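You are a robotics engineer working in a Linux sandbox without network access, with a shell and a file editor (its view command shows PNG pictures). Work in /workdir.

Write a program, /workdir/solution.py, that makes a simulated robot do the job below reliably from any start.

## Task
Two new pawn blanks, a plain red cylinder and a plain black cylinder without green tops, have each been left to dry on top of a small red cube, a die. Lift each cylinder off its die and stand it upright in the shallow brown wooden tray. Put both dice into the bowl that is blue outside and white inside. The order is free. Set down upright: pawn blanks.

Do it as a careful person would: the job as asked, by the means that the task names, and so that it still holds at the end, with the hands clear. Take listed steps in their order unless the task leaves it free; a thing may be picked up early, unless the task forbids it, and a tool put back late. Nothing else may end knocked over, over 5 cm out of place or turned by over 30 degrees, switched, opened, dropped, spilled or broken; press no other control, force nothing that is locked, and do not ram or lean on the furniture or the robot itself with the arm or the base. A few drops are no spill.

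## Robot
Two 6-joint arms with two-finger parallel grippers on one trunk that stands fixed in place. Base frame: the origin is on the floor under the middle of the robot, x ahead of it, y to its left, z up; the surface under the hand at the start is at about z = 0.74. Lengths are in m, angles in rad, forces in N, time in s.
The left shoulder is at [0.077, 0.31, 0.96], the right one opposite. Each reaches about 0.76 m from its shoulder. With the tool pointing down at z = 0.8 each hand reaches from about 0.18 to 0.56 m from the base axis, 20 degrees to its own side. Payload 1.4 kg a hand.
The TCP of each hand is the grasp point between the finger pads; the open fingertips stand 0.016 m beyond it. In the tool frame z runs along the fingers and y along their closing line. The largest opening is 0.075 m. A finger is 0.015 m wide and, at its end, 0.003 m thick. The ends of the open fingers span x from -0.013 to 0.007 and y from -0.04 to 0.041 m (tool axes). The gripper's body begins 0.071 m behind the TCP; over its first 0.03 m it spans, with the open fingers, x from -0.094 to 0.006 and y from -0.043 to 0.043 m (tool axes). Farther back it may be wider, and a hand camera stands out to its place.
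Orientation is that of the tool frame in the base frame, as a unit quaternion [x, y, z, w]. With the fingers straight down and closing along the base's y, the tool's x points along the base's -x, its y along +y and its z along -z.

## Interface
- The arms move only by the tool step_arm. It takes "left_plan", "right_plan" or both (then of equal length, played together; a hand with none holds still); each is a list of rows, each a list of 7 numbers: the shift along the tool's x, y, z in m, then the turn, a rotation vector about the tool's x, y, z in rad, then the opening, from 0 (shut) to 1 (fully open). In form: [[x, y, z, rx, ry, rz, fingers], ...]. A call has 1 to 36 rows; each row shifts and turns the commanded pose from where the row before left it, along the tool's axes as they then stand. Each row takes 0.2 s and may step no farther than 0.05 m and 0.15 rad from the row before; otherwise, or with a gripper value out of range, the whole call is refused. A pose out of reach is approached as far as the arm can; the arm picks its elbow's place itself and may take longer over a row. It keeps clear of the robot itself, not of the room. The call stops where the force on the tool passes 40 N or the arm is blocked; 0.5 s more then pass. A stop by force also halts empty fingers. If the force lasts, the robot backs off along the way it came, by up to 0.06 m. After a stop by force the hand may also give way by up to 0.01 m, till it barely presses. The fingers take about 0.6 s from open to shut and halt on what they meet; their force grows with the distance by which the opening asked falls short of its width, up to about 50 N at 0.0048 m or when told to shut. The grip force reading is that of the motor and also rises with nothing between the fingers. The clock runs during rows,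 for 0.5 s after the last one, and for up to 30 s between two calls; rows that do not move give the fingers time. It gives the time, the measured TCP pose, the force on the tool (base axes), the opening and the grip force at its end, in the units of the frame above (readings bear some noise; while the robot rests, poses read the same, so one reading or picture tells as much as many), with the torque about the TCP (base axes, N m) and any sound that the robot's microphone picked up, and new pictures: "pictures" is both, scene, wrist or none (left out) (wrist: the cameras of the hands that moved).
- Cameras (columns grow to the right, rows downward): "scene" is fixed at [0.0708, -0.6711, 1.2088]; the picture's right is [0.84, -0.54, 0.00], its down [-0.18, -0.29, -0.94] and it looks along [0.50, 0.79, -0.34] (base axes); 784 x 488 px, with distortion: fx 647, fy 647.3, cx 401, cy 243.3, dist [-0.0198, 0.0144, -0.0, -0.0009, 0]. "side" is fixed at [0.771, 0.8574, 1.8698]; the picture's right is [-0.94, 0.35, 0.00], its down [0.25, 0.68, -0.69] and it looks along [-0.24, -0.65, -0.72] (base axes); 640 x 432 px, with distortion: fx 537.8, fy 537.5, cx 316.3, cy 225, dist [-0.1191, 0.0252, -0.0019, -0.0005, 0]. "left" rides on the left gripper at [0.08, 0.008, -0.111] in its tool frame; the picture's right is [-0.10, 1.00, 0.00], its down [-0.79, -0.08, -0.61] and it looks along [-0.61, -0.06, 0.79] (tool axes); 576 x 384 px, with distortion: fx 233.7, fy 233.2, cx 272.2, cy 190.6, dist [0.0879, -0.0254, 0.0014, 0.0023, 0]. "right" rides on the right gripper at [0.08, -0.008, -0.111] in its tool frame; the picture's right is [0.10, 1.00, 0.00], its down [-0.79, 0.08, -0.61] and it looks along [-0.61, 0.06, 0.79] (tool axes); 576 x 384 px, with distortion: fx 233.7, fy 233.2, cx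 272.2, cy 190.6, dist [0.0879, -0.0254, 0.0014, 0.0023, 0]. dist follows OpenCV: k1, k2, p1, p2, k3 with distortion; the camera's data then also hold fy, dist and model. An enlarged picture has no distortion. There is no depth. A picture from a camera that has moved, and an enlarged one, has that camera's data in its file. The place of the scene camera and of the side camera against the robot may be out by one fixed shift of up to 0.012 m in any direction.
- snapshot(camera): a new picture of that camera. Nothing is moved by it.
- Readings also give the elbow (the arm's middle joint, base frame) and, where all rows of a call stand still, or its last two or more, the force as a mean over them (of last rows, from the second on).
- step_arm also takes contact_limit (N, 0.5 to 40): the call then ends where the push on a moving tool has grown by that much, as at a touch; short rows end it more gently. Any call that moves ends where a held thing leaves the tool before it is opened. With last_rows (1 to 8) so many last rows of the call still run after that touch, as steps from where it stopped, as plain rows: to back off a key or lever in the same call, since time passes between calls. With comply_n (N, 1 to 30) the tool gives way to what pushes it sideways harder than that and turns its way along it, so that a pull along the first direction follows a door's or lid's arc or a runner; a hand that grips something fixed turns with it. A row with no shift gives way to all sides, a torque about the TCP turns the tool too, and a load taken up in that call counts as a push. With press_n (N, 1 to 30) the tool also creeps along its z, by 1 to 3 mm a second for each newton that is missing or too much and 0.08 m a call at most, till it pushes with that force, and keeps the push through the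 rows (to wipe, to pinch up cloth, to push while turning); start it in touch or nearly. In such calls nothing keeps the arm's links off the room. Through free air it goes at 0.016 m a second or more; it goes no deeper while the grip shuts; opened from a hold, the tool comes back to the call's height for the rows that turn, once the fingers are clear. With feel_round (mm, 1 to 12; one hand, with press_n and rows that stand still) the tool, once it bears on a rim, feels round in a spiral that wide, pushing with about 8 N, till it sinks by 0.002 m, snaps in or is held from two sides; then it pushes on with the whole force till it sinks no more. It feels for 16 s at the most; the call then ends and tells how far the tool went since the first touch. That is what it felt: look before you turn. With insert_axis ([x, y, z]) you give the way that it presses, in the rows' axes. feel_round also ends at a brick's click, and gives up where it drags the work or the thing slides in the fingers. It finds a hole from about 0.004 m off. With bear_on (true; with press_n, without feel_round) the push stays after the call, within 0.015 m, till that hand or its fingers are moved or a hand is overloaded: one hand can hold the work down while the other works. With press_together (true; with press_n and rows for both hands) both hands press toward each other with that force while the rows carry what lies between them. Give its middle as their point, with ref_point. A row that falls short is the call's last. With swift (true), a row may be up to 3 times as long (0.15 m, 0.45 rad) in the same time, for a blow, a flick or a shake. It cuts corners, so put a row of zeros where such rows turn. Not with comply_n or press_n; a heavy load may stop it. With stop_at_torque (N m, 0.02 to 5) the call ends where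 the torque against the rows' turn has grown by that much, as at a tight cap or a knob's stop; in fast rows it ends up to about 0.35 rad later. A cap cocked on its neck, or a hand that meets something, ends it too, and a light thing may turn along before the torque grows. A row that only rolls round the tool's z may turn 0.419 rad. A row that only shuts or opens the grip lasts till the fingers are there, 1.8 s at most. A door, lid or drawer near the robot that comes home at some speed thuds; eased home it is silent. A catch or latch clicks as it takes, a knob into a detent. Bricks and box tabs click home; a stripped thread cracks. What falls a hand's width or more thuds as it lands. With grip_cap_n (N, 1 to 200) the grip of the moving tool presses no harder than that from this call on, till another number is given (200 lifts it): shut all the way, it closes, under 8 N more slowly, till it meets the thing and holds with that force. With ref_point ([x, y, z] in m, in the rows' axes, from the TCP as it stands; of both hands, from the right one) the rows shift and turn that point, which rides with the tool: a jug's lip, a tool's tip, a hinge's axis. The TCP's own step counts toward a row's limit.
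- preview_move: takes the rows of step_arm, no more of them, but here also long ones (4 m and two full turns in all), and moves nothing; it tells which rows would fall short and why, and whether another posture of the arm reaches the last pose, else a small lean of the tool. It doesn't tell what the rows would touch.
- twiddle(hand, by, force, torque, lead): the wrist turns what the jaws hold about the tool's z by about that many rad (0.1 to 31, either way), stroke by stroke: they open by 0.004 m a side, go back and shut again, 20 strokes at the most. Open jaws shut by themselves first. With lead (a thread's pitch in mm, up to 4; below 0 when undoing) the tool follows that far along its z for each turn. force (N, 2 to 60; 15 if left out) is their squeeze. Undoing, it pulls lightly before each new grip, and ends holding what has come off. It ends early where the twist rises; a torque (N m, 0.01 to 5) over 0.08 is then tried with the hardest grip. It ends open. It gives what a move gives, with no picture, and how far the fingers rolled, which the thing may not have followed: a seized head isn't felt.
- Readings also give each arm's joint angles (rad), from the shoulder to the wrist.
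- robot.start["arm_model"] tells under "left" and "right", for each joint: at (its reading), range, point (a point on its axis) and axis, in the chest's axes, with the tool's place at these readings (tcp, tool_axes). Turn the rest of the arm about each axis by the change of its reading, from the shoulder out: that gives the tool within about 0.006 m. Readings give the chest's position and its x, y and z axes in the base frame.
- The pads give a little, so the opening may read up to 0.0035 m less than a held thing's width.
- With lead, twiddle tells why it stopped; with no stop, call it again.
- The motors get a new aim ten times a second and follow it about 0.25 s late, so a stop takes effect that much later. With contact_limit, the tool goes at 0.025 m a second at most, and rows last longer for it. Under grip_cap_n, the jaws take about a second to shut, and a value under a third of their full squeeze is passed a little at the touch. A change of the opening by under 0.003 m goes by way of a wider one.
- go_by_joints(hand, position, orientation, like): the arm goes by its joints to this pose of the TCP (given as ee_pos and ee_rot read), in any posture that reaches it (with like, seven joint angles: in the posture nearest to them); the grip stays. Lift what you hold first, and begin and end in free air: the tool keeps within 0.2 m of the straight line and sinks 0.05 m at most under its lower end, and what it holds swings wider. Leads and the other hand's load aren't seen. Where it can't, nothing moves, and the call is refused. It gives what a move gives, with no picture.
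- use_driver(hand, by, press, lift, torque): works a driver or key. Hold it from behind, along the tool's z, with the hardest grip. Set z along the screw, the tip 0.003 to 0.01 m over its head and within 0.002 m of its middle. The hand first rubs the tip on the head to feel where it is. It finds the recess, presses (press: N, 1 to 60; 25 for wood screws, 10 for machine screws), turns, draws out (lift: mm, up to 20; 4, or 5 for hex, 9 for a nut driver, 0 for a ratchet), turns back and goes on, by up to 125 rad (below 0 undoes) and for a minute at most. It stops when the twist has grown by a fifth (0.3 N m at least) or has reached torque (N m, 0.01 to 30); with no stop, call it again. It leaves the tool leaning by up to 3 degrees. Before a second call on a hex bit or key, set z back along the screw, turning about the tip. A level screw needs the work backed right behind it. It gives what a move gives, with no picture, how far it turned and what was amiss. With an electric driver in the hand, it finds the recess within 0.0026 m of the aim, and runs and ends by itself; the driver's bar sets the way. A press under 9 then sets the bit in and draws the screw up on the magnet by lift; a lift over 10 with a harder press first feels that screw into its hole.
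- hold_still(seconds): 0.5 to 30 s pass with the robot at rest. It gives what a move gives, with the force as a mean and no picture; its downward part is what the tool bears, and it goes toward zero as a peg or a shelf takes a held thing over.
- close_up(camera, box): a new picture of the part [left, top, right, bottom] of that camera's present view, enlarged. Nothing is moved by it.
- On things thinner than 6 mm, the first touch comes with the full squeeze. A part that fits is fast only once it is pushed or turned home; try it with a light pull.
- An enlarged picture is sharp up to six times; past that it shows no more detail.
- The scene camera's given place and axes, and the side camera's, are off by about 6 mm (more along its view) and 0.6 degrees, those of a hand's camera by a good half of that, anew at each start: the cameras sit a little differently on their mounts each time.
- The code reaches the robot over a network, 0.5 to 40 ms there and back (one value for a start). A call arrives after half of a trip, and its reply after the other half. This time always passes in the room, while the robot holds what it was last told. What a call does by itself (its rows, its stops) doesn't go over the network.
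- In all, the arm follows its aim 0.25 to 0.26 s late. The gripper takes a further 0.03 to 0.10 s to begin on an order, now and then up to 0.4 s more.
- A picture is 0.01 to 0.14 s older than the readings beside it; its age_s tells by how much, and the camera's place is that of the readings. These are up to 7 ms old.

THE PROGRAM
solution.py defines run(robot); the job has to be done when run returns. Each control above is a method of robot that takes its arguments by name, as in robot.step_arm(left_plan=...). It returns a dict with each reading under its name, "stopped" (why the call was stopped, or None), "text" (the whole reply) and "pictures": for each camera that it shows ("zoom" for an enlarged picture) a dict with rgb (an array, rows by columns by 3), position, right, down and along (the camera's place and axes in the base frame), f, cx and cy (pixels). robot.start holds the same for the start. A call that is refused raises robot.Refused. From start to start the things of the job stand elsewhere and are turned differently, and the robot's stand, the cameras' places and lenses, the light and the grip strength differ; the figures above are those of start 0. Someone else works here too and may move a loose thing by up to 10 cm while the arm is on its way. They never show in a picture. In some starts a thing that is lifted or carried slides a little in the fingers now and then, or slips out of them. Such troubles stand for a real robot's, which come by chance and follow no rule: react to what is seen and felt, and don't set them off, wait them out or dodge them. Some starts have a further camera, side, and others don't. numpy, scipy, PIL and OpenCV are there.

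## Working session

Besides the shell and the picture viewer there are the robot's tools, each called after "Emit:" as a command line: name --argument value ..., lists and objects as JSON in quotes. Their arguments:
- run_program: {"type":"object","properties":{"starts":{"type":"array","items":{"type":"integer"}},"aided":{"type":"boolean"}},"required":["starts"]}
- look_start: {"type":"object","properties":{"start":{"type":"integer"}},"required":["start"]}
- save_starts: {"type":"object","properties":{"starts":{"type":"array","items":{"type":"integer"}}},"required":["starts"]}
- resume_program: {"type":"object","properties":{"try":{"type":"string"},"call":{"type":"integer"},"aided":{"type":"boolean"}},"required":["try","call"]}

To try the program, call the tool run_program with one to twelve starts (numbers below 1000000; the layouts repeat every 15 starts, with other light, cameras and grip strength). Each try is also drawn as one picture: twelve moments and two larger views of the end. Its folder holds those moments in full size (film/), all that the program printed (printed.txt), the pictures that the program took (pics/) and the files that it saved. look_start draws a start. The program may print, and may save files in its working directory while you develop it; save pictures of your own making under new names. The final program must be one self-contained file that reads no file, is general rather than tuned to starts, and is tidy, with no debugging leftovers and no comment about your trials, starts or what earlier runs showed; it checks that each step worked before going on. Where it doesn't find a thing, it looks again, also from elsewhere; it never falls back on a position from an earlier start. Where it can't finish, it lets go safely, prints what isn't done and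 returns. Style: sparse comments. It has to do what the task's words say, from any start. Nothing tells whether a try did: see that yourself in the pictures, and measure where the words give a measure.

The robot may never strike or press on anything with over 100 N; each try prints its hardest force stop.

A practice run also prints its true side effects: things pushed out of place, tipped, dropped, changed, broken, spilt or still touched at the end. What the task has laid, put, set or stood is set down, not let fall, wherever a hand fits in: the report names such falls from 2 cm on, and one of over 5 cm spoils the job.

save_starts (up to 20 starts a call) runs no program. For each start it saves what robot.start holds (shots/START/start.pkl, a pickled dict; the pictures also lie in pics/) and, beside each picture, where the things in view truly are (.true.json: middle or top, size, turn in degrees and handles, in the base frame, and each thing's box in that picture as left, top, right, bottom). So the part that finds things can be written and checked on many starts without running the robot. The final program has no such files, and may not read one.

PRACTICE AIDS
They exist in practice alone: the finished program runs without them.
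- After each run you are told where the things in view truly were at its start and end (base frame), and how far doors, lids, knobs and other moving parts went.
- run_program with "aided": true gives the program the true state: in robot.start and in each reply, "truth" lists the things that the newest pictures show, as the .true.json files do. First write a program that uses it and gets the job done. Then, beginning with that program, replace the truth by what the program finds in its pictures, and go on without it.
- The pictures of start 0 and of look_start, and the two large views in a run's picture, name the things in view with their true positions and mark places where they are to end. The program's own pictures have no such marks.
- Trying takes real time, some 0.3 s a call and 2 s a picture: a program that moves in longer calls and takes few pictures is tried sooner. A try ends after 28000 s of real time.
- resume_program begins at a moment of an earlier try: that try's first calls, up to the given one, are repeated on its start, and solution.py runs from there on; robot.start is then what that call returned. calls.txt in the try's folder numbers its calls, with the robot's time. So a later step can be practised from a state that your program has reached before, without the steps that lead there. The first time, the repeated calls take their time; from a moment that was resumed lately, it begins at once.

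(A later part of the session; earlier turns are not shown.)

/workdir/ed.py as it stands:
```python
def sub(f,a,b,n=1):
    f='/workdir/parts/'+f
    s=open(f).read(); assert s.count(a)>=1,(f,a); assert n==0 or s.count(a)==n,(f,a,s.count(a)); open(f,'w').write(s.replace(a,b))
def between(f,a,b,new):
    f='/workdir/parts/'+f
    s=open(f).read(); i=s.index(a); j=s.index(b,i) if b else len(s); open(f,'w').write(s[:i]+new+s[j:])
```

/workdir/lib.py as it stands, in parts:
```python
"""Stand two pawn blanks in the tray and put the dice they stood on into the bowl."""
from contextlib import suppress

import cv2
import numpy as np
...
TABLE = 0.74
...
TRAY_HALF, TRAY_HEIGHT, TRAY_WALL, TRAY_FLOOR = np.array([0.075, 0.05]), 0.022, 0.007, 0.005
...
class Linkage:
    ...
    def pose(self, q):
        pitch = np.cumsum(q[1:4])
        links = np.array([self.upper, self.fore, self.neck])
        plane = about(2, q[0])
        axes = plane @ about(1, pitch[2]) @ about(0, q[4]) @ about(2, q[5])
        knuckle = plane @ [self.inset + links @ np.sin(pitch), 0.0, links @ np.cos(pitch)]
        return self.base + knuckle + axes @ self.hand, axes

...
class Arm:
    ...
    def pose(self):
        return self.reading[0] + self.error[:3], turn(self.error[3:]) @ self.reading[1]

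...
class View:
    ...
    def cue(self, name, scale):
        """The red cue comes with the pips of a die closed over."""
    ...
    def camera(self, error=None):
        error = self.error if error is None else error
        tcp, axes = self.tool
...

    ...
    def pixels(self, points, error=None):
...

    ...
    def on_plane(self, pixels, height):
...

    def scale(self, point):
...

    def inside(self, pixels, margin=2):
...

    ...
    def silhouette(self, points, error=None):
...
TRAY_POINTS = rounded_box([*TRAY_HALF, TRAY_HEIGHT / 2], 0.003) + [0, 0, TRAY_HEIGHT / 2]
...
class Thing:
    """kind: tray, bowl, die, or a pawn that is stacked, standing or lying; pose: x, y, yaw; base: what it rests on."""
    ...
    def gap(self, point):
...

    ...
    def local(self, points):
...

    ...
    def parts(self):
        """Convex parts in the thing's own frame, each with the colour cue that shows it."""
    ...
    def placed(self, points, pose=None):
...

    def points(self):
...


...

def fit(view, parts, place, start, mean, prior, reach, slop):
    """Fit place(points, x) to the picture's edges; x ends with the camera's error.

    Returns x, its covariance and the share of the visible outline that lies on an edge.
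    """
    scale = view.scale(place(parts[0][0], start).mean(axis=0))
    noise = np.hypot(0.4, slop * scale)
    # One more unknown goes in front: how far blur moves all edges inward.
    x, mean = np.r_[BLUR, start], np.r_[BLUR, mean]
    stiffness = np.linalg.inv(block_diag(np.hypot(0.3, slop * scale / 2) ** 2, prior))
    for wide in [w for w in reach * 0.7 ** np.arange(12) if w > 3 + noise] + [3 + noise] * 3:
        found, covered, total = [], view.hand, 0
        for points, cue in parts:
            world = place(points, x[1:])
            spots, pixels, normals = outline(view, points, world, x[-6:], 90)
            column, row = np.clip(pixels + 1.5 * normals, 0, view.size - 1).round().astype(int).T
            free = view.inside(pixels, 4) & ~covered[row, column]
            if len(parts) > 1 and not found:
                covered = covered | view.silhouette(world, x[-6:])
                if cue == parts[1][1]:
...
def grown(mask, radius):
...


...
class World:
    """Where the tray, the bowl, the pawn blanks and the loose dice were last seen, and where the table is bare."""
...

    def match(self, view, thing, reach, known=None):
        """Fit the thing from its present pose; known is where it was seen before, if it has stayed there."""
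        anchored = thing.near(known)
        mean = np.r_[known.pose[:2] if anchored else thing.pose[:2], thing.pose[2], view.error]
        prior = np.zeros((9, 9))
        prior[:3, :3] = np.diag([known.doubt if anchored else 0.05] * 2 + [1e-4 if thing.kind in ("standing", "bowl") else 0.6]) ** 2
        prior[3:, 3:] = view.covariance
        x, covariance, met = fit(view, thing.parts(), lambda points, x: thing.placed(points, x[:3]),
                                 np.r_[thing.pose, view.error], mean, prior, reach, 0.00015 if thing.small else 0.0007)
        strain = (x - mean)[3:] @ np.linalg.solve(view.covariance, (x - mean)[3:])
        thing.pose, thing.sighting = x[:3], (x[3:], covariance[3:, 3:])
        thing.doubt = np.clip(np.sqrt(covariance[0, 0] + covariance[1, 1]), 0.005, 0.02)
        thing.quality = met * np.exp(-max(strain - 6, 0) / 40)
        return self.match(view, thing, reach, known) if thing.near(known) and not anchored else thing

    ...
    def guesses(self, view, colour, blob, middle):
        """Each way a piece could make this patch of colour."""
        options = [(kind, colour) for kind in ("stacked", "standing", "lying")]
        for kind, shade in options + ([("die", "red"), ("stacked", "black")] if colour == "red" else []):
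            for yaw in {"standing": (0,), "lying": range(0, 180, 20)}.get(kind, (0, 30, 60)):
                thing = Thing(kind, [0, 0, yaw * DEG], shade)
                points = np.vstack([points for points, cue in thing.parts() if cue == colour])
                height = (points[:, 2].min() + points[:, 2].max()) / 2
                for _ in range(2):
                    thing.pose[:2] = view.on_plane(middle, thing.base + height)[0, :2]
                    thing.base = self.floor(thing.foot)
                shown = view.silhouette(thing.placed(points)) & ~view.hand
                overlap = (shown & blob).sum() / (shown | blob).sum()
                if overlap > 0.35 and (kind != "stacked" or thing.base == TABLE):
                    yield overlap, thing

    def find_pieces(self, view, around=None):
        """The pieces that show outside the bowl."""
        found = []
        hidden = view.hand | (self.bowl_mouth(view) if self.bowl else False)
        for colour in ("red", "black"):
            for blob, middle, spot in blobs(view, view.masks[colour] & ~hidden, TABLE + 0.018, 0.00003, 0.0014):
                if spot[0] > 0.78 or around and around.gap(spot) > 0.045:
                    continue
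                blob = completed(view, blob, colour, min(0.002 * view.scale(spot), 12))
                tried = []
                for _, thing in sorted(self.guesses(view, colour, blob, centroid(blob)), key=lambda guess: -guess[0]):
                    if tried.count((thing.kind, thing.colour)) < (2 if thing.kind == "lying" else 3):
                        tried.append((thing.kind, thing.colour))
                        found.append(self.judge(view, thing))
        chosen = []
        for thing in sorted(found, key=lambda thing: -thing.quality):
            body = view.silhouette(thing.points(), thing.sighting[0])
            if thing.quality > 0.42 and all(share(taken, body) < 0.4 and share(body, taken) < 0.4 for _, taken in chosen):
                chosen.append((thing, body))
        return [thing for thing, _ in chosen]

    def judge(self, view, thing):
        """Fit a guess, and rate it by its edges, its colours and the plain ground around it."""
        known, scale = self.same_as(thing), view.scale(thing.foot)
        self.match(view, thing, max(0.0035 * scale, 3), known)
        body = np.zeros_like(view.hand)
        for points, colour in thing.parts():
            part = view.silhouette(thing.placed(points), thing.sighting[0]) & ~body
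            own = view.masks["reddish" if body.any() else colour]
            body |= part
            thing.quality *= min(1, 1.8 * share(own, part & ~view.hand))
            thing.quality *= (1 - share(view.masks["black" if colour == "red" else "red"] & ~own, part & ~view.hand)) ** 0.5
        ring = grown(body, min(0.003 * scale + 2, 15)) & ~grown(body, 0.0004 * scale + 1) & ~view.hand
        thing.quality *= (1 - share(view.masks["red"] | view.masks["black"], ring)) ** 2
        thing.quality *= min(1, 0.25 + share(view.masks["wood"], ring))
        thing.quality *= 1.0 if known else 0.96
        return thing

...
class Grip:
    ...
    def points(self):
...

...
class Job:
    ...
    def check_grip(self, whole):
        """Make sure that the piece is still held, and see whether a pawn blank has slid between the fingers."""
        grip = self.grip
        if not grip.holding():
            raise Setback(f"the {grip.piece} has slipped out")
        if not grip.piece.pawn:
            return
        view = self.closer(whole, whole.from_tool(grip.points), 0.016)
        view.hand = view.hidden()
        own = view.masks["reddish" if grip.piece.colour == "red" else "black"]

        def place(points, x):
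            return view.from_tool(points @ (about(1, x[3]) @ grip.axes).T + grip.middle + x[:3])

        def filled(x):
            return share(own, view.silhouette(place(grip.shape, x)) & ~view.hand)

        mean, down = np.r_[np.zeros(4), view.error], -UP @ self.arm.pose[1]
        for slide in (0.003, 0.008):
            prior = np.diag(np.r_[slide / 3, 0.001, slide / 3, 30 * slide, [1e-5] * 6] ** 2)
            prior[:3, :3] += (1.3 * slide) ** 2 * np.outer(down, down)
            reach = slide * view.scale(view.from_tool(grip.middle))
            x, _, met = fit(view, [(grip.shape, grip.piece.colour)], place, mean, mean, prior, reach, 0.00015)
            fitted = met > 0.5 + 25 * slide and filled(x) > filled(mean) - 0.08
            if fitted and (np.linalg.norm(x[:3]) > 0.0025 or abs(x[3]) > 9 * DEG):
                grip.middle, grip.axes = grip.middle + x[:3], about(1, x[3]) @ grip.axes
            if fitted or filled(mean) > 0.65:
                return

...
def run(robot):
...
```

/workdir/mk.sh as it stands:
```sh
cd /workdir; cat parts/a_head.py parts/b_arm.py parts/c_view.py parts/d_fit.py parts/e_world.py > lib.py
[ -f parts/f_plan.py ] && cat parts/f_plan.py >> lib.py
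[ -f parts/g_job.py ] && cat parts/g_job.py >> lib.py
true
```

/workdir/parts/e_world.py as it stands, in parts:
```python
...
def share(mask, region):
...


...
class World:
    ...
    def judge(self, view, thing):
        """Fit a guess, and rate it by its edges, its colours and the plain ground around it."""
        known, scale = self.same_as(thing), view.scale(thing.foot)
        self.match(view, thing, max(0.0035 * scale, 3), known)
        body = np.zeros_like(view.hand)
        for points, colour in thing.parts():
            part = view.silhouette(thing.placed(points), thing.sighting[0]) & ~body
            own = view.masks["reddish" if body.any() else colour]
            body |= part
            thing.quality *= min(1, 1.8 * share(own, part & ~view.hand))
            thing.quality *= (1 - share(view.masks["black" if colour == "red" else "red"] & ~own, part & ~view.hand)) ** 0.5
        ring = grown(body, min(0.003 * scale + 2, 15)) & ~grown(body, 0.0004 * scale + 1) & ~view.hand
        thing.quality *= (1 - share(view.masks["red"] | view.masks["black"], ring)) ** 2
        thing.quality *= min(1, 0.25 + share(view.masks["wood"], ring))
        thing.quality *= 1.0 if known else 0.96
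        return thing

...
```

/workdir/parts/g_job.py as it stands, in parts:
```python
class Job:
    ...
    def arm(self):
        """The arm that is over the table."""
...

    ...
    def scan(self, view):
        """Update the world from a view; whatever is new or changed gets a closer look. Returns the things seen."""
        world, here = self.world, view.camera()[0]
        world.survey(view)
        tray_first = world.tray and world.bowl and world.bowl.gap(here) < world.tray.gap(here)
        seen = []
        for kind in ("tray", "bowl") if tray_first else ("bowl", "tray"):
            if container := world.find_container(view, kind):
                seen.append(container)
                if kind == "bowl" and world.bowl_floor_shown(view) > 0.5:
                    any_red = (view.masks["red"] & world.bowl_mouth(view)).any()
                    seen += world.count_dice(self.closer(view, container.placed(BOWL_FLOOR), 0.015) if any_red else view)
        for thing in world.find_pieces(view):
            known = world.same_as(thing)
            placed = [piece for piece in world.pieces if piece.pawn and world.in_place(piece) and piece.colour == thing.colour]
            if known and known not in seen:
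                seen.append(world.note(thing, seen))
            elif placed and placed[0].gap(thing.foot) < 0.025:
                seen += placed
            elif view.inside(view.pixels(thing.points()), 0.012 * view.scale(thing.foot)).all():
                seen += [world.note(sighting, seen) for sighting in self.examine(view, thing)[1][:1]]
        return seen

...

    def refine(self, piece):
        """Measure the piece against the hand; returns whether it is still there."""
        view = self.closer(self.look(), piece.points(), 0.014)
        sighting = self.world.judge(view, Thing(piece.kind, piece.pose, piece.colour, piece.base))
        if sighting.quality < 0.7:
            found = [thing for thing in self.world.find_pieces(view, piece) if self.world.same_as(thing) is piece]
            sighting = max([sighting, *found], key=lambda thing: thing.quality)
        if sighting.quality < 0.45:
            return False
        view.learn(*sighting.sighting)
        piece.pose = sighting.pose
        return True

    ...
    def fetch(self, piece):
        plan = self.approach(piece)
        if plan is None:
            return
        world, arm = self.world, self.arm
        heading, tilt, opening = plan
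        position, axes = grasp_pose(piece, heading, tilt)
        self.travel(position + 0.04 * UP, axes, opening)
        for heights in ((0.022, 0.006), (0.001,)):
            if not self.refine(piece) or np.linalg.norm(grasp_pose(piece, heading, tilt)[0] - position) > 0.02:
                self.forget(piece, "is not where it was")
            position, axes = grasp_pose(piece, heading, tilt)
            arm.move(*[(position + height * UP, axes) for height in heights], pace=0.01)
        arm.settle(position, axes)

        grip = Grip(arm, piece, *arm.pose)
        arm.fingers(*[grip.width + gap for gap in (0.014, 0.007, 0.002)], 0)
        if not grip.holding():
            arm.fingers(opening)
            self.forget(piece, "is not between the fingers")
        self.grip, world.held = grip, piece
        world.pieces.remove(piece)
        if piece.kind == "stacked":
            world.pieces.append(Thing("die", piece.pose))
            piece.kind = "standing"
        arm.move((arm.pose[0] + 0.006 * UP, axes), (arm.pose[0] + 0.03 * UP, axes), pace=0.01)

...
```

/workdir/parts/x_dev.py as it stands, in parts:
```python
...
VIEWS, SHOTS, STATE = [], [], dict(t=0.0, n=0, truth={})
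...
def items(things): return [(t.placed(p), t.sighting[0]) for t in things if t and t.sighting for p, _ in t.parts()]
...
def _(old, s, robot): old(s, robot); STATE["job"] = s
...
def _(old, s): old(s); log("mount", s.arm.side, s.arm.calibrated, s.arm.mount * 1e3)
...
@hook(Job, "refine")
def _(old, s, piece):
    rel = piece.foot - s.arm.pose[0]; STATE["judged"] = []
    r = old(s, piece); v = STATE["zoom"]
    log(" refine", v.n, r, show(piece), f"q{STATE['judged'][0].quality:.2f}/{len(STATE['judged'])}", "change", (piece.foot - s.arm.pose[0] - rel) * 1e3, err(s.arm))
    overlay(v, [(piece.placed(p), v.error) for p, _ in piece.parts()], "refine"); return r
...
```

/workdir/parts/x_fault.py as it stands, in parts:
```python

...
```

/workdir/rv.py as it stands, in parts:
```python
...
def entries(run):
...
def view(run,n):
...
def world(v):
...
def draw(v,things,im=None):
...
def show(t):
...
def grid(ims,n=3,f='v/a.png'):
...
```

View /workdir/v/a.png

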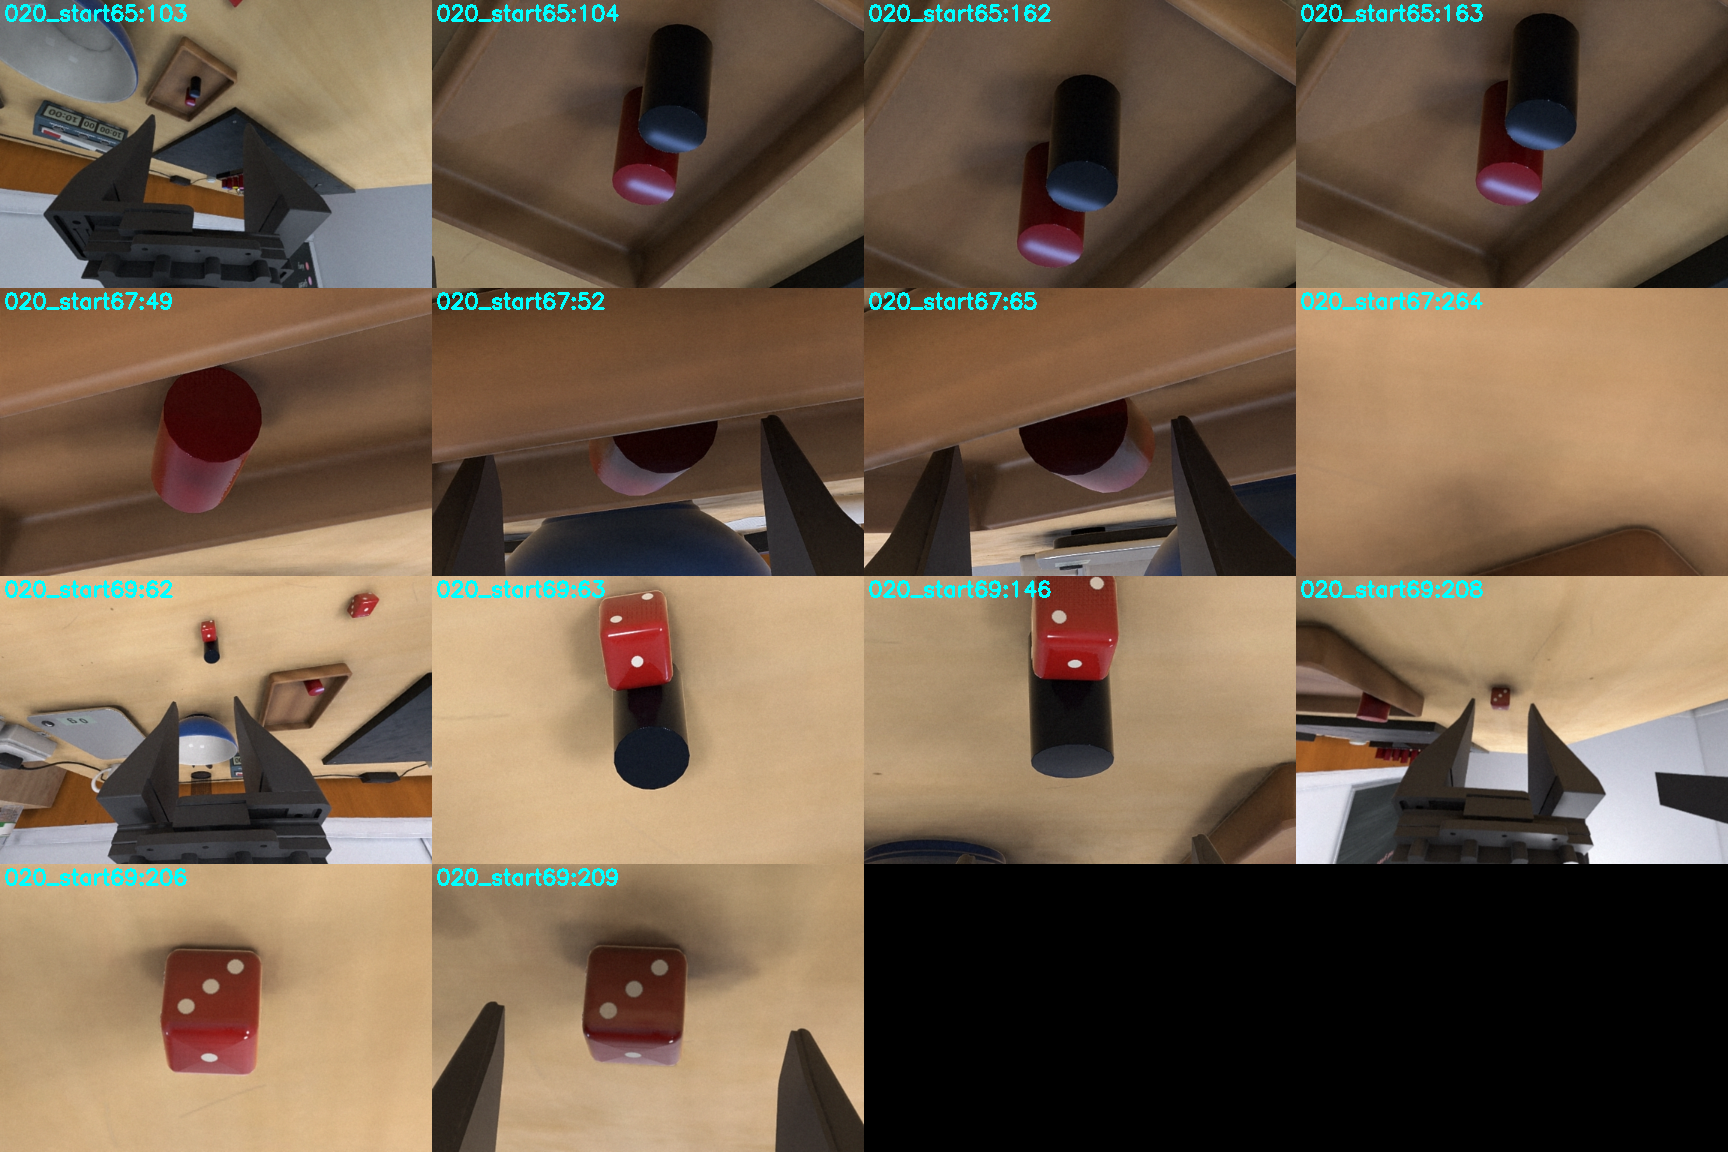

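```bash
cd /workdir && cp -r parts parts_old4 && cp lib.py lib_old.py && python3 - <<'E'
from ed import *
sub('d_fit.py','def fit(view, parts, place, start, mean, prior, reach, slop):','def fit(view, hidden, parts, place, start, mean, prior, reach, slop):')
sub('d_fit.py','found, covered, total = [], view.hand, 0','found, covered, total = [], hidden, 0')
sub('g_job.py','fit(view, [(grip.shape','fit(view, view.hand, [(grip.shape')
sub('e_world.py','''    def match(self, view, thing, reach, known=None):''','''    def cover(self, view, thing):
        """Pixels in which the hand, a wall of the tray or another piece stands in front of the thing."""
        eye, mask = view.camera()[0], view.hand
        if not thing.small:
            return mask
        for piece in self.pieces:
            other = (piece.pawn, piece.colour) != (thing.pawn, thing.colour)
            if other and 0.014 < piece.gap(thing.foot) < 0.06 and piece.gap(eye) < thing.gap(eye):
                mask = mask | view.silhouette(piece.points())
        for axis, side in product((0, 1), (-1, 1)) if self.tray and self.tray.gap(thing.foot) < 0.12 else ():
            inner, wall = TRAY_HALF[axis] - TRAY_WALL, TRAY_POINTS.copy()
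            wall[:, axis] = side * np.maximum(side * wall[:, axis], inner)
            if np.prod(side * self.tray.local(np.array([eye, thing.foot]))[:, axis] - inner) < 0:
                mask = mask | view.silhouette(self.tray.placed(wall))
        return mask

    def match(self, view, thing, reach, known=None):''')
sub('e_world.py','fit(view, thing.parts(), lambda','fit(view, self.cover(view, thing), thing.parts(), lambda')
sub('e_world.py','''        body = np.zeros_like(view.hand)
''','''        body, shown = np.zeros_like(view.hand), ~self.cover(view, thing)
''')
sub('e_world.py','part & ~view.hand','part & shown',2)
sub('e_world.py','~grown(body, 0.0004 * scale + 1) & ~view.hand','~grown(body, 0.0004 * scale + 1) & shown')
sub('e_world.py','shown = view.silhouette(thing.placed(points)) & ~view.hand','shown = view.silhouette(thing.placed(points)) & ~self.cover(view, thing)')
sub('a_head.py','from contextlib import suppress\n','from contextlib import suppress\nfrom itertools import product\n')
E
sh mk.sh; cat > dbg12.py <<'E'
import sys,importlib,glob
import rv
from rv import *
import lib_old,lib
for a in sys.argv[1:]:
    r,n=a.split(':');run=glob.glob(f'runs/*{r}')[-1];out=[]
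    for L in (lib_old,lib):
        rv.View,rv.World,rv.Thing=L.View,L.World,L.Thing
        v=rv.view(run,int(n));W=rv.world(v)
        out.append(' '.join(map(show,W.find_pieces(v))))
    print(a,'\n   old',out[0],'\n   new',out[1])
E
python3 dbg12.py 020_start68:33 020_start68:34 020_start68:36 020_start68:37 020_start68:40 020_start68:44 020_start68:65 020_start68:68 020_start68:78 020_start68:81 020_start68:151 020_start68:186 020_start68:257 020_start65:103 020_start65:104 020_start65:162 020_start65:163 020_start67:49 020_start67:52 020_start67:65 020_start69:55 020_start69:62 020_start69:63 020_start69:146 020_start69:209
```

```text
020_start68:33 
   old stacked-b(432,-53,3)q0.89 standing-r(592,72,-0)q0.64 
   new stacked-b(432,-53,3)q0.89 lying-r(592,65,166)q0.82
020_start68:34 
   old lying-r(599,60,-14)q0.44 
   new lying-r(591,62,166)q0.77
020_start68:36 
   old stacked-b(433,-55,-4)q0.85 die(429,96,3)q0.77 die(598,62,60)q0.76 
   new stacked-b(433,-55,-4)q0.85 lying-r(590,64,161)q0.79 die(429,96,3)q0.77
020_start68:37 
   old die(598,63,73)q0.54 
   new lying-r(589,64,-12)q0.87
020_start68:40 
   old  
   new lying-r(590,63,166)q0.83
020_start68:44 
   old lying-r(591,66,-15)q0.46 
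   new lying-r(590,65,-13)q0.56
020_start68:65 
   old lying-r(594,66,-13)q0.60 
   new lying-r(594,66,-14)q0.92
020_start68:68 
   old  
   new 
020_start68:78 
   old  
   new 
020_start68:81 
   old lying-r(591,68,168)q0.66 
   new lying-r(591,68,165)q0.94
020_start68:151 
   old standing-r(587,67,0)q0.53 
   new lying-r(593,67,-13)q0.87
020_start68:186 
   old lying-b(367,-16,151)q0.44 lying-b(742,-324,206)q0.43 
   new lying-b(367,-16,151)q0.44 lying-b(742,-324,206)q0.43
020_start68:257 
   old standing-b(629,49,0)q0.97 
   new standing-b(629,49,0)q0.97 lying-r(587,64,166)q0.81
020_start65:103 
   old standing-b(549,92,-0)q0.59 
   new standing-b(549,92,-0)q0.59 standing-r(576,103,-0)q0.51
020_start65:104 
   old standing-b(551,93,-0)q0.47 lying-b(593,205,180)q0.47 die(593,116,5)q0.43 
   new standing-r(575,103,0)q0.86 standing-b(551,93,-0)q0.47 lying-b(593,205,180)q0.47
020_start65:162 
   old standing-b(550,93,-0)q0.50 
   new standing-r(574,102,0)q0.88 standing-b(550,93,-0)q0.50
020_start65:163 
   old lying-b(554,98,42)q0.51 lying-b(591,203,180)q0.50 
   new standing-r(574,102,0)q0.88 lying-b(554,98,42)q0.51 lying-b(591,203,180)q0.50
020_start67:49 
   old lying-r(500,98,107)q0.63 
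   new lying-r(500,98,107)q0.63
020_start67:52 
   old  
   new 
020_start67:65 
   old  
   new lying-r(502,100,106)q0.62
020_start69:55 
   old die(481,5,-2)q0.54 
   new die(481,5,-2)q0.54 standing-b(502,5,-0)q0.47
020_start69:62 
   old die(482,158,-2)q0.80 die(479,7,1)q0.63 die(582,143,18)q0.58 
   new standing-b(497,9,-0)q0.81 die(482,158,-2)q0.80 standing-r(574,140,0)q0.79 die(479,7,1)q0.63
020_start69:63 
   old die(479,8,-1)q0.57 
   new die(479,8,-1)q0.57 standing-b(495,9,0)q0.55
020_start69:146 
   old die(480,6,0)q0.50 lying-b(605,-40,108)q0.48 
   new standing-b(496,7,-0)q0.69 lying-b(605,-40,108)q0.48
020_start69:209 
   old  
   new 
```

```bash
cd /workdir && python3 - <<'E'
from ed import *
sub('e_world.py','''            other = (piece.pawn, piece.colour) != (thing.pawn, thing.colour)
            if other and 0.014 < piece.gap(thing.foot) < 0.06 and piece.gap(eye) < thing.gap(eye):
                mask = mask | view.silhouette(piece.points())
''','''            if piece.colour != thing.colour and 0.014 < piece.gap(thing.foot) < 0.07:
                mask = mask | grown(view.silhouette(piece.points()), min(0.002 * view.scale(piece.foot), 12)) & ~view.masks[thing.colour]
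''')
sub('e_world.py','Pixels in which the hand, a wall of the tray or another piece stands in front of the thing.','Pixels that tell nothing of the thing: the hand, a neighbouring piece, a wall of the tray in front of it.')
E
sh mk.sh; python3 dbg12.py 020_start68:186 020_start65:103 020_start65:104 020_start65:162 020_start65:163 020_start69:55 020_start69:62 020_start69:63 020_start69:146
cat > dbg13.py <<'E'
import sys
from rv import *
ims=[]
for a in sys.argv[1:]:
    r,n=a.split(':');run=glob.glob(f'runs/*{r}')[-1];v=view(run,int(n));W=world(v)
    c=v.on_plane(v.size/2,TABLE+.01)[0];p=min(W.pieces,key=lambda p:p.gap(c))
    t=Thing(p.kind,p.pose,p.colour,p.base);W.match(v,t,max(.0035*v.scale(t.foot),3),p);q=t.quality
    t=W.judge(v,Thing(p.kind,p.pose,p.colour,p.base));print(a,show(p),'match',round(q,2),show(t),v.table)
    ims+=[draw(v,[t]),np.repeat((v.cue(p.colour,v.scale(t.foot))*255).astype(np.uint8)[...,None],3,2),(np.dstack([v.masks[k] for k in('red','wood','black')])*255).astype(np.uint8)]
grid(ims,3)
E
python3 dbg13.py 020_start69:209 020_start68:222 020_start68:78
```

```text
020_start68:186 
   old lying-b(367,-16,151)q0.44 lying-b(742,-324,206)q0.43 
   new lying-b(367,-16,151)q0.44 lying-b(742,-324,206)q0.43
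020_start65:103 
   old standing-b(549,92,-0)q0.59 
   new standing-b(549,92,-0)q0.90 die(578,106,29)q0.57
020_start65:104 
   old standing-b(551,93,-0)q0.47 lying-b(593,205,180)q0.47 die(593,116,5)q0.43 
   new standing-b(551,94,-0)q0.92 standing-r(575,103,0)q0.89 lying-b(593,205,180)q0.47
020_start65:162 
   old standing-b(550,93,-0)q0.50 
   new standing-b(550,93,0)q0.94 standing-r(574,102,0)q0.89
020_start65:163 
   old lying-b(554,98,42)q0.51 lying-b(591,203,180)q0.50 
   new standing-b(550,94,0)q0.93 standing-r(574,102,0)q0.89 lying-b(591,203,180)q0.50
020_start69:55 
   old die(481,5,-2)q0.54 
   new die(481,5,-2)q0.54 standing-b(502,5,0)q0.52
020_start69:62 
   old die(482,158,-2)q0.80 die(479,7,1)q0.63 die(582,143,18)q0.58 
   new standing-b(497,9,-0)q0.88 die(482,158,-2)q0.80 standing-r(574,140,0)q0.79 die(479,7,1)q0.78
020_start69:63 
   old die(479,8,-1)q0.57 
   new die(479,8,-1)q0.90 standing-b(495,9,0)q0.61
020_start69:146 
   old die(480,6,0)q0.50 lying-b(605,-40,108)q0.48 
   new standing-b(496,7,-0)q0.82 lying-b(605,-40,108)q0.48
020_start69:209 die(480,154,1)q0.87 match 0.78 die(482,154,2)q0.45 [0.1534195  0.22045445 5.367777  ]
020_start68:222 standing-b(318,-160,-0)q0.64 match 0.49 standing-b(319,-159,-0)q0.49 [0.14679003 0.23415518 5.4425807 ]
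020_start68:78 lying-r(593,65,167)q0.67 match 0.69 lying-r(591,66,166)q0.37 [0.15322518 0.2143681  5.526223  ]
```

View /workdir/v/a.png

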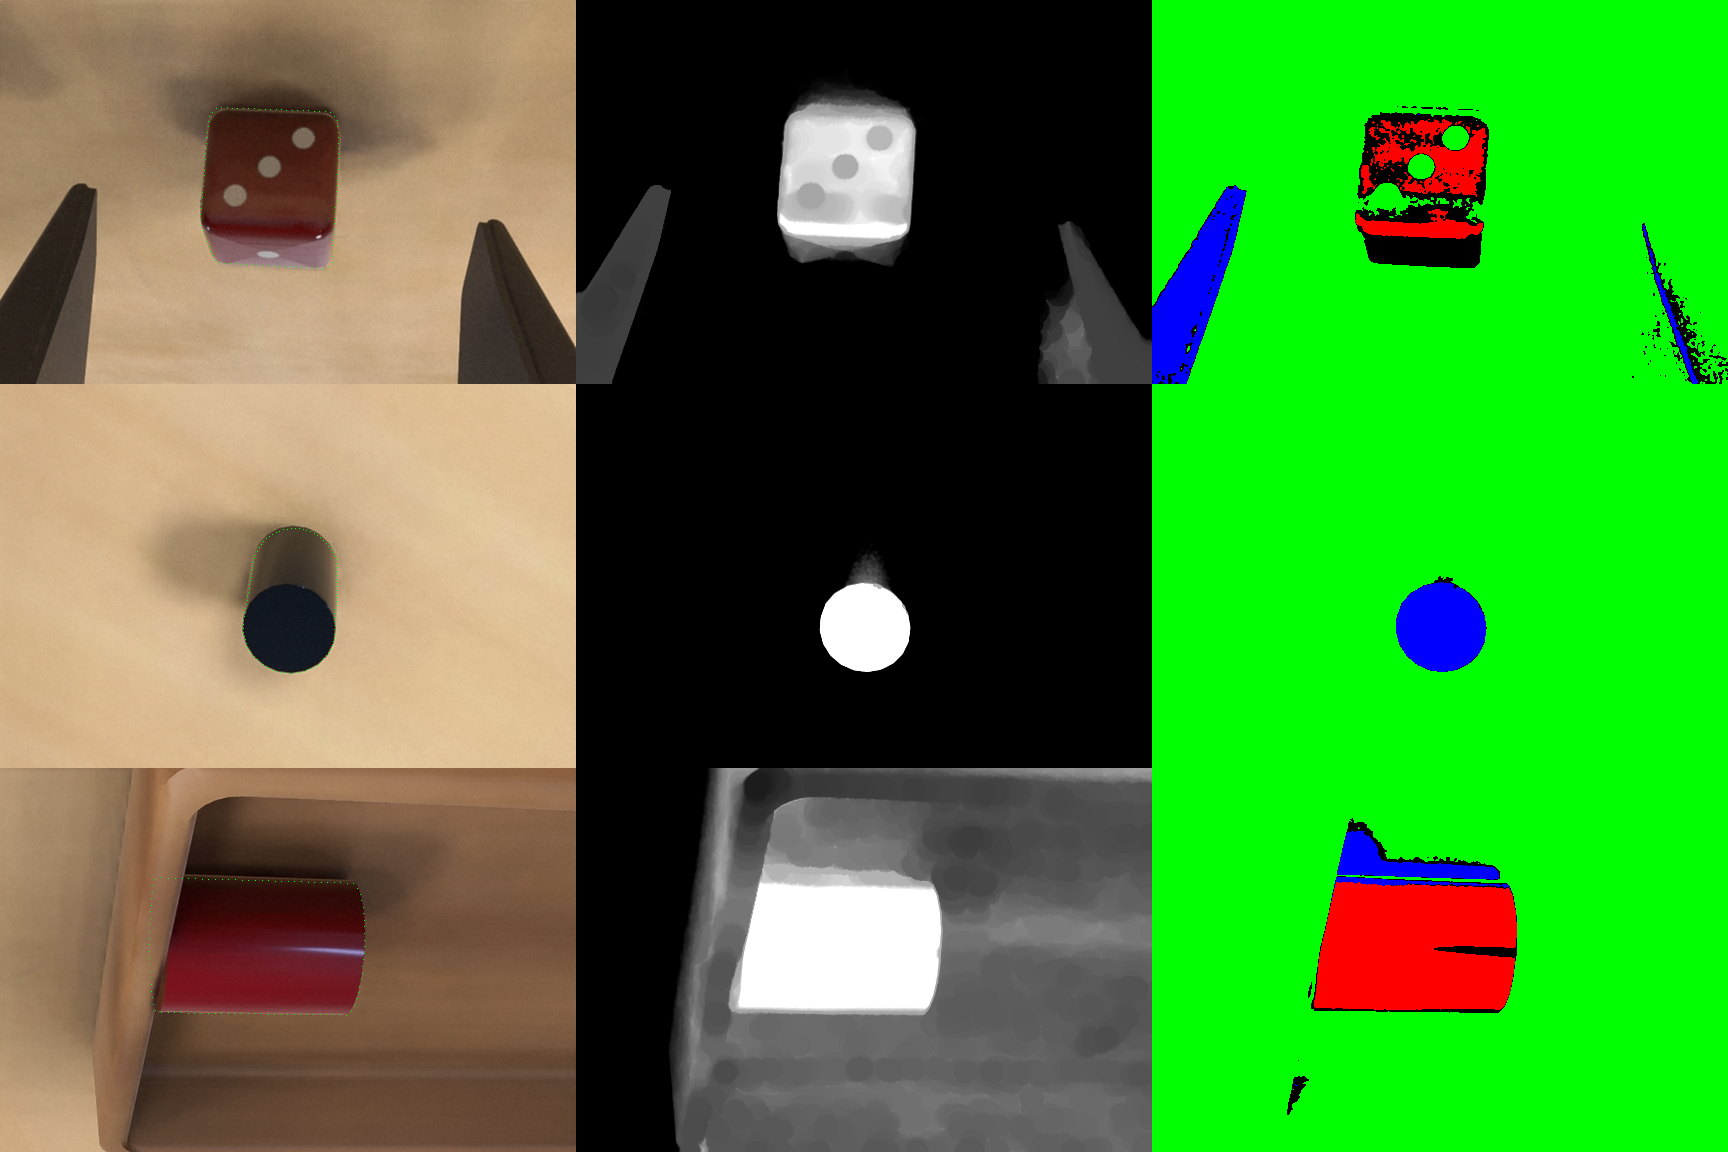

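```bash
cd /workdir && python3 - <<'E'
from ed import *
sub('e_world.py','own = view.masks["reddish" if body.any() else colour]','own = view.masks["reddish" if body.any() or thing.kind == "die" and thing.base == TABLE else colour]')
sub('g_job.py','''    def refine(self, piece):
        """Measure the piece against the hand; returns whether it is still there."""''','''    def refine(self, piece, measured):
        """Measure the piece against the hand; returns whether it is still there. Once measured, a glimpse will do."""''')
sub('g_job.py','''        if sighting.quality < 0.45:
            return False
''','''        if sighting.quality < 0.45:
            return measured and share(view.masks[piece.colour], view.silhouette(piece.points()) & ~view.hand) > 0.1
''')
sub('g_job.py','''        for heights in ((0.022, 0.006), (0.001,)):
            if not self.refine(piece) or''','''        for measured, heights in ((False, (0.022, 0.006)), (True, (0.001,))):
            if not self.refine(piece, measured) or''')
sub('g_job.py','''            elif placed and placed[0].gap(thing.foot) < 0.025:
                seen += placed
            elif view.inside''','''            elif placed and placed[0].gap(thing.foot) < 0.025:
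                continue
            elif view.inside''')
sub('x_dev.py','''def _(old, s, piece):
    rel = piece.foot - s.arm.pose[0]; STATE["judged"] = []
    r = old(s, piece)''','''def _(old, s, piece, *a):
    rel = piece.foot - s.arm.pose[0]; STATE["judged"] = []
    r = old(s, piece, *a)''')
E
sh mk.sh; export OMP_NUM_THREADS=1 OPENBLAS_NUM_THREADS=1; time python3 ev3.py lib 016 019; python3 -c "
import pickle
for r in pickle.load(open('v/ev3_lib.pkl','rb')):
    if r[3] not in ('ok',):print(*r[:4],r[4] if r[3]!='extra' else tuple(map(int,r[4])))
"
```

```text
('die-r', 'extra') 10
('die-r', 'miss') 1
('die-r', 'ok') 110
('lying-b', 'extra') 2
('lying-r', 'extra') 4
('lying-r', 'ok') 3
('stacked-b', 'ok') 41
('stacked-b', 'wrong') 6
('stacked-r', 'extra') 4
('stacked-r', 'ok') 23
('standing-b', 'extra') 1
('standing-b', 'miss') 3
('standing-b', 'ok') 108
('standing-b', 'wrong') 2
('standing-r', 'extra') 1
('standing-r', 'miss') 1
('standing-r', 'ok') 112
('standing-r', 'wrong') 12
016_start71 13 stacked-r extra (388, 61)
016_start71 134 standing-r wrong 557
016_start72 88 standing-b miss 765
016_start72 117 standing-b miss 690
016_start74 42 standing-r wrong 683
016_start75 46 lying-b extra (730, 195)
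016_start75 74 standing-r wrong 662
016_start75 87 die-r extra (505, -115)
016_start75 151 standing-r wrong 711
016_start76 15 stacked-r extra (381, 95)
016_start77 15 stacked-b wrong 665
016_start77 15 stacked-r extra (380, 105)
016_start77 19 stacked-b wrong 1060
016_start77 111 standing-r wrong 677
016_start79 93 standing-r miss 956
016_start79 107 standing-r wrong 676
016_start79 134 standing-r wrong 707
016_start80 118 die-r extra (619, 125)
016_start81 120 standing-r wrong 631
016_start81 135 standing-b miss 804
016_start81 135 standing-b extra (722, 119)
019_start61 32 lying-r extra (426, 117)
019_start61 51 stacked-b wrong 1143
019_start61 155 die-r extra (449, 14)
019_start62 15 stacked-b wrong 673
019_start62 15 stacked-r extra (379, 105)
019_start62 19 stacked-b wrong 1068
019_start62 19 lying-b extra (623, 257)
019_start62 73 standing-r extra (405, 154)
019_start62 128 die-r extra (415, -17)
019_start62 131 standing-r wrong 682
019_start64 14 stacked-b wrong 546
019_start64 69 lying-r extra (495, 99)
019_start64 100 die-r miss 579
019_start64 100 die-r extra (457, 100)
019_start64 157 die-r extra (540, -11)
019_start64 160 standing-r wrong 674
019_start66 32 lying-r extra (668, 99)
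019_start66 155 die-r extra (541, 43)
019_start66 157 standing-r wrong 351
019_start66 157 standing-b wrong 364
019_start66 157 die-r extra (540, 44)
019_start66 165 die-r extra (541, 39)
019_start66 172 standing-r wrong 373
019_start66 172 standing-b wrong 376
019_start66 172 die-r extra (539, 40)
019_start66 207 lying-r extra (743, 162)
real	0m41.424s
user	1m20.185s
sys	0m0.373s
```

```bash
cd /workdir && cat > ev4.py <<'E'
import sys,glob,pickle,numpy as np
from multiprocessing import Pool
from rv import *
def hyps(W,v,around):
    got=[];old=World.judge
    def j(s,view,t): r=old(s,view,t);got.append(r);return r
    World.judge=j
    try: W.find_pieces(v,around)
    finally: World.judge=old
    best={}
    for t in got:
        k=t.kind[:5]+t.colour[0]
        if k not in best or t.quality>best[k].quality:best[k]=t
    return best
def job(run):
    out=[];L=[l.split() for l in open(run+'/dev.txt')]
    ns=sorted({int(l[3]) for l in L if l[2:3] in(['scan'],['examine'])})
    last=[e for e in entries(run).values() if e.get('world')]
    for n in ns:
        e=entries(run)[n]
        st=[d for d in e.get('world') or [] if d['kind']=='stacked']
        if not st or e['grip']:continue
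        v=view(run,n)
        for d in st:
            W=world(v);p=[p for p in W.pieces if p.kind=='stacked' and p.colour==d['colour']][0]
            if not v.inside(v.pixels(p.points()),5).all() or share(v.hand,grown(v.silhouette(p.points()),3))>.02:continue
            a=hyps(W,v,p);k='stack'+p.colour[0];alt=a.get('stand'+p.colour[0])
            q0=a[k].quality if k in a else 0;o0=max([t.quality for kk,t in a.items() if kk!=k]+[0])
            q1=o1=0
            if alt and p.colour=='black':
                W.pieces.remove(p);W.pieces+=[Thing('die',p.pose),alt];a=hyps(W,v,p)
                q1=a[k].quality if k in a else 0;o1=max([t.quality for kk,t in a.items() if kk!=k]+[0])
            out.append((run[5:],n,p.colour,bool(e['whole']),round(q0,2),round(o0,2),round(q1,2),round(o1,2)))
    return out
if __name__=='__main__':
    runs=sorted(sum((glob.glob(f'runs/{a}*') for a in sys.argv[1:]),[]))
    R=sum(Pool().map(job,runs,1),[])
    for c in('red','black'):
        for z in(False,True):
            A=np.array([r[4:] for r in R if r[2]==c and r[3]==z])
            print(c,'zoom' if z else 'whole',len(A),'stack q',np.percentile(A[:,0],[0,10,50]),'other',np.percentile(A[:,1],[50,90,100]),'margin',np.percentile(A[:,0]-A[:,1],[0,10,50]).round(2),'adv margin',np.percentile(A[:,2]-A[:,3],[0,10,50]).round(2))
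    for r in R:
        if r[4]-r[5]<.08 or r[3] and r[6]<r[7]:print(r)
E
export OMP_NUM_THREADS=1 OPENBLAS_NUM_THREADS=1; time python3 ev4.py 016 019 | sed 's/np.float64//g'; python3 - <<'E'
from ev4 import *
for n in (54,55,59,60,62,63,146,167,171):
    v=view('runs/020_start69',n);W=world(v);print(n,*map(show,hyps(W,v,Thing('die',[.485,.008,0])).values()))
E
```

```text
red whole 22 stack q [0.79  0.831 0.87 ] other [0.645 0.67  0.7  ] margin [0.13 0.18 0.24] adv margin [0. 0. 0.]
red zoom 16 stack q [0.84 0.85 0.86] other [0.245 0.31  0.34 ] margin [0.5  0.57 0.62] adv margin [0. 0. 0.]
black whole 44 stack q [0.    0.783 0.855] other [0.785 0.857 0.89 ] margin [-0.07 -0.02  0.07] adv margin [-0.2  -0.16 -0.03]
black zoom 20 stack q [0.43  0.638 0.72 ] other [0.45  0.511 0.63 ] margin [0.12 0.18 0.25] adv margin [-0.19  0.    0.18]
('016_start70', 46, 'black', True, (0.64), (0.44), (0.61), (0.74))
('016_start71', 18, 'black', False, (0.8), (0.77), (0.77), (0.85))
('016_start73', 41, 'black', False, (0.8), (0.78), (0.77), (0.96))
('016_start74', 38, 'black', False, (0.89), (0.83), (0.86), (0.89))
('016_start74', 42, 'black', False, (0.81), (0.77), (0.82), (0.81))
('016_start74', 43, 'black', True, (0.7), (0.48), (0.67), (0.86))
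('016_start75', 11, 'black', False, (0.9), (0.85), (0.86), (0.99))
('016_start75', 46, 'black', False, (0.82), (0.77), (0.79), (0.81))
('016_start76', 15, 'black', False, (0.87), (0.85), (0.84), (0.92))
('016_start76', 19, 'black', False, (0.74), (0.71), (0.86), (0.77))
('016_start77', 15, 'black', False, (0.84), (0.88), (0.81), (0.98))
('016_start77', 19, 'black', False, (0.78), (0.85), (0.74), (0.94))
('016_start78', 11, 'black', False, (0.94), (0.89), (0.9), (0.99))
('016_start78', 41, 'black', False, (0.79), (0.78), (0.76), (0.81))
('016_start80', 47, 'black', False, (0.8), (0.77), (0.75), (0.93))
('019_start61', 32, 'black', False, (0.9), (0.87), (0.87), (0.91))
('019_start61', 65, 'black', False, (0.9), (0.89), (0.85), (0.97))
('019_start61', 101, 'black', False, (0.81), (0.75), (0.84), (0.82))
('019_start62', 10, 'black', False, (0.89), (0.83), (0.86), (0.9))
('019_start62', 15, 'black', False, (0.84), (0.86), (0.82), (0.97))
('019_start62', 19, 'black', False, (0.64), (0.67), (0.61), (0.79))
('019_start64', 11, 'black', False, 0, 0, 0, 0)
('019_start64', 14, 'black', False, (0.75), (0.81), (0.9), (0.93))
('019_start64', 17, 'black', False, (0.79), (0.8), (0.75), (0.84))
('019_start66', 32, 'black', False, (0.89), (0.81), (0.85), (0.89))
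('019_start66', 65, 'black', False, (0.91), (0.84), (0.88), (0.88))
54 die(479,6,86)q0.62 stacked-b(480,18,50)q0.24 standing-r(469,19,0)q0.22 lying-r(477,8,-1)q0.22 stacked-r(472,14,-4)q0.20 standing-b(487,10,-0)q0.47 lying-b(489,9,153)q0.27
55 die(481,5,-2)q0.54 stacked-b(484,3,-2)q0.05 standing-r(484,3,0)q0.19 lying-r(491,4,-2)q0.16 stacked-r(483,3,2)q0.18 standing-b(502,5,0)q0.52 lying-b(503,1,160)q0.42
59 die(478,8,77)q0.26 stacked-b(478,4,32)q0.00 lying-r(472,6,185)q0.29 standing-r(476,22,0)q0.24 stacked-r(476,17,33)q0.01 lying-b(495,1,110)q0.83 standing-b(495,9,0)q0.95
60 die(479,8,-17)q0.26 stacked-b(480,10,-15)q0.01 lying-r(474,8,179)q0.19 standing-r(480,5,-0)q0.07 stacked-r(479,9,53)q0.07 standing-b(494,9,0)q0.92 lying-b(496,1,109)q0.61
62 die(479,7,1)q0.78 stacked-b(489,10,13)q0.35 standing-r(484,11,-0)q0.35 lying-r(490,8,183)q0.32 stacked-r(482,9,2)q0.28 lying-b(501,9,175)q0.69 standing-b(497,9,-0)q0.88
63 stacked-b(479,9,89)q0.22 die(479,8,-1)q0.90 standing-r(481,9,-0)q0.30 lying-r(479,9,-3)q0.47 stacked-r(479,9,88)q0.61 lying-b(499,9,2)q0.56 standing-b(495,9,0)q0.61
146 stacked-b(485,4,86)q0.23 die(479,6,91)q0.68 lying-r(492,7,4)q0.21 standing-r(484,5,0)q0.34 stacked-r(479,4,91)q0.47 lying-b(491,6,4)q0.22 standing-b(496,7,-0)q0.82
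167 die(480,6,-0)q0.47 stacked-b(484,17,-3)q0.12 lying-r(481,7,166)q0.06 standing-r(480,8,-0)q0.10 stacked-r(478,9,-12)q0.10 lying-b(502,7,141)q0.86 standing-b(497,8,-0)q0.95
171 stacked-b(484,0,-54)q0.15 die(480,7,0)q0.86 lying-r(472,5,12)q0.24 standing-r(481,8,-0)q0.24 stacked-r(475,4,34)q0.13 lying-b(504,12,33)q0.51 standing-b(497,8,0)q0.96
real	0m14.373s
user	0m27.724s
sys	0m0.240s
```

```bash
cd /workdir && python3 - <<'E'
from ed import *
sub('e_world.py','''        for thing in sorted(found, key=lambda thing: -thing.quality):
''','''        # A black stack accounts for two patches of colour, so it counts for more.
        for thing in sorted(found, key=lambda thing: -thing.quality * (1.35 if (thing.kind, thing.colour) == ("stacked", "black") else 1)):
''')
E
sh mk.sh; export OMP_NUM_THREADS=1 OPENBLAS_NUM_THREADS=1; python3 ev3.py lib 016 019 | tr '\n' ' '; (cat lib.py parts/x_dev.py parts/x_fault.py; echo 'PLAN = [("black pawn blank", 1, 0.0), ("red pawn blank", 1, 1.0)]') > solution.py
```

```text
('die-r', 'extra') 10 ('die-r', 'miss') 1 ('die-r', 'ok') 110 ('lying-b', 'extra') 2 ('lying-r', 'extra') 4 ('lying-r', 'ok') 3 ('stacked-b', 'ok') 46 ('stacked-b', 'wrong') 1 ('stacked-r', 'extra') 4 ('stacked-r', 'ok') 23 ('standing-b', 'extra') 1 ('standing-b', 'miss') 3 ('standing-b', 'ok') 108 ('standing-b', 'wrong') 2 ('standing-r', 'extra') 1 ('standing-r', 'miss') 1 ('standing-r', 'ok') 112 ('standing-r', 'wrong') 12 
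```

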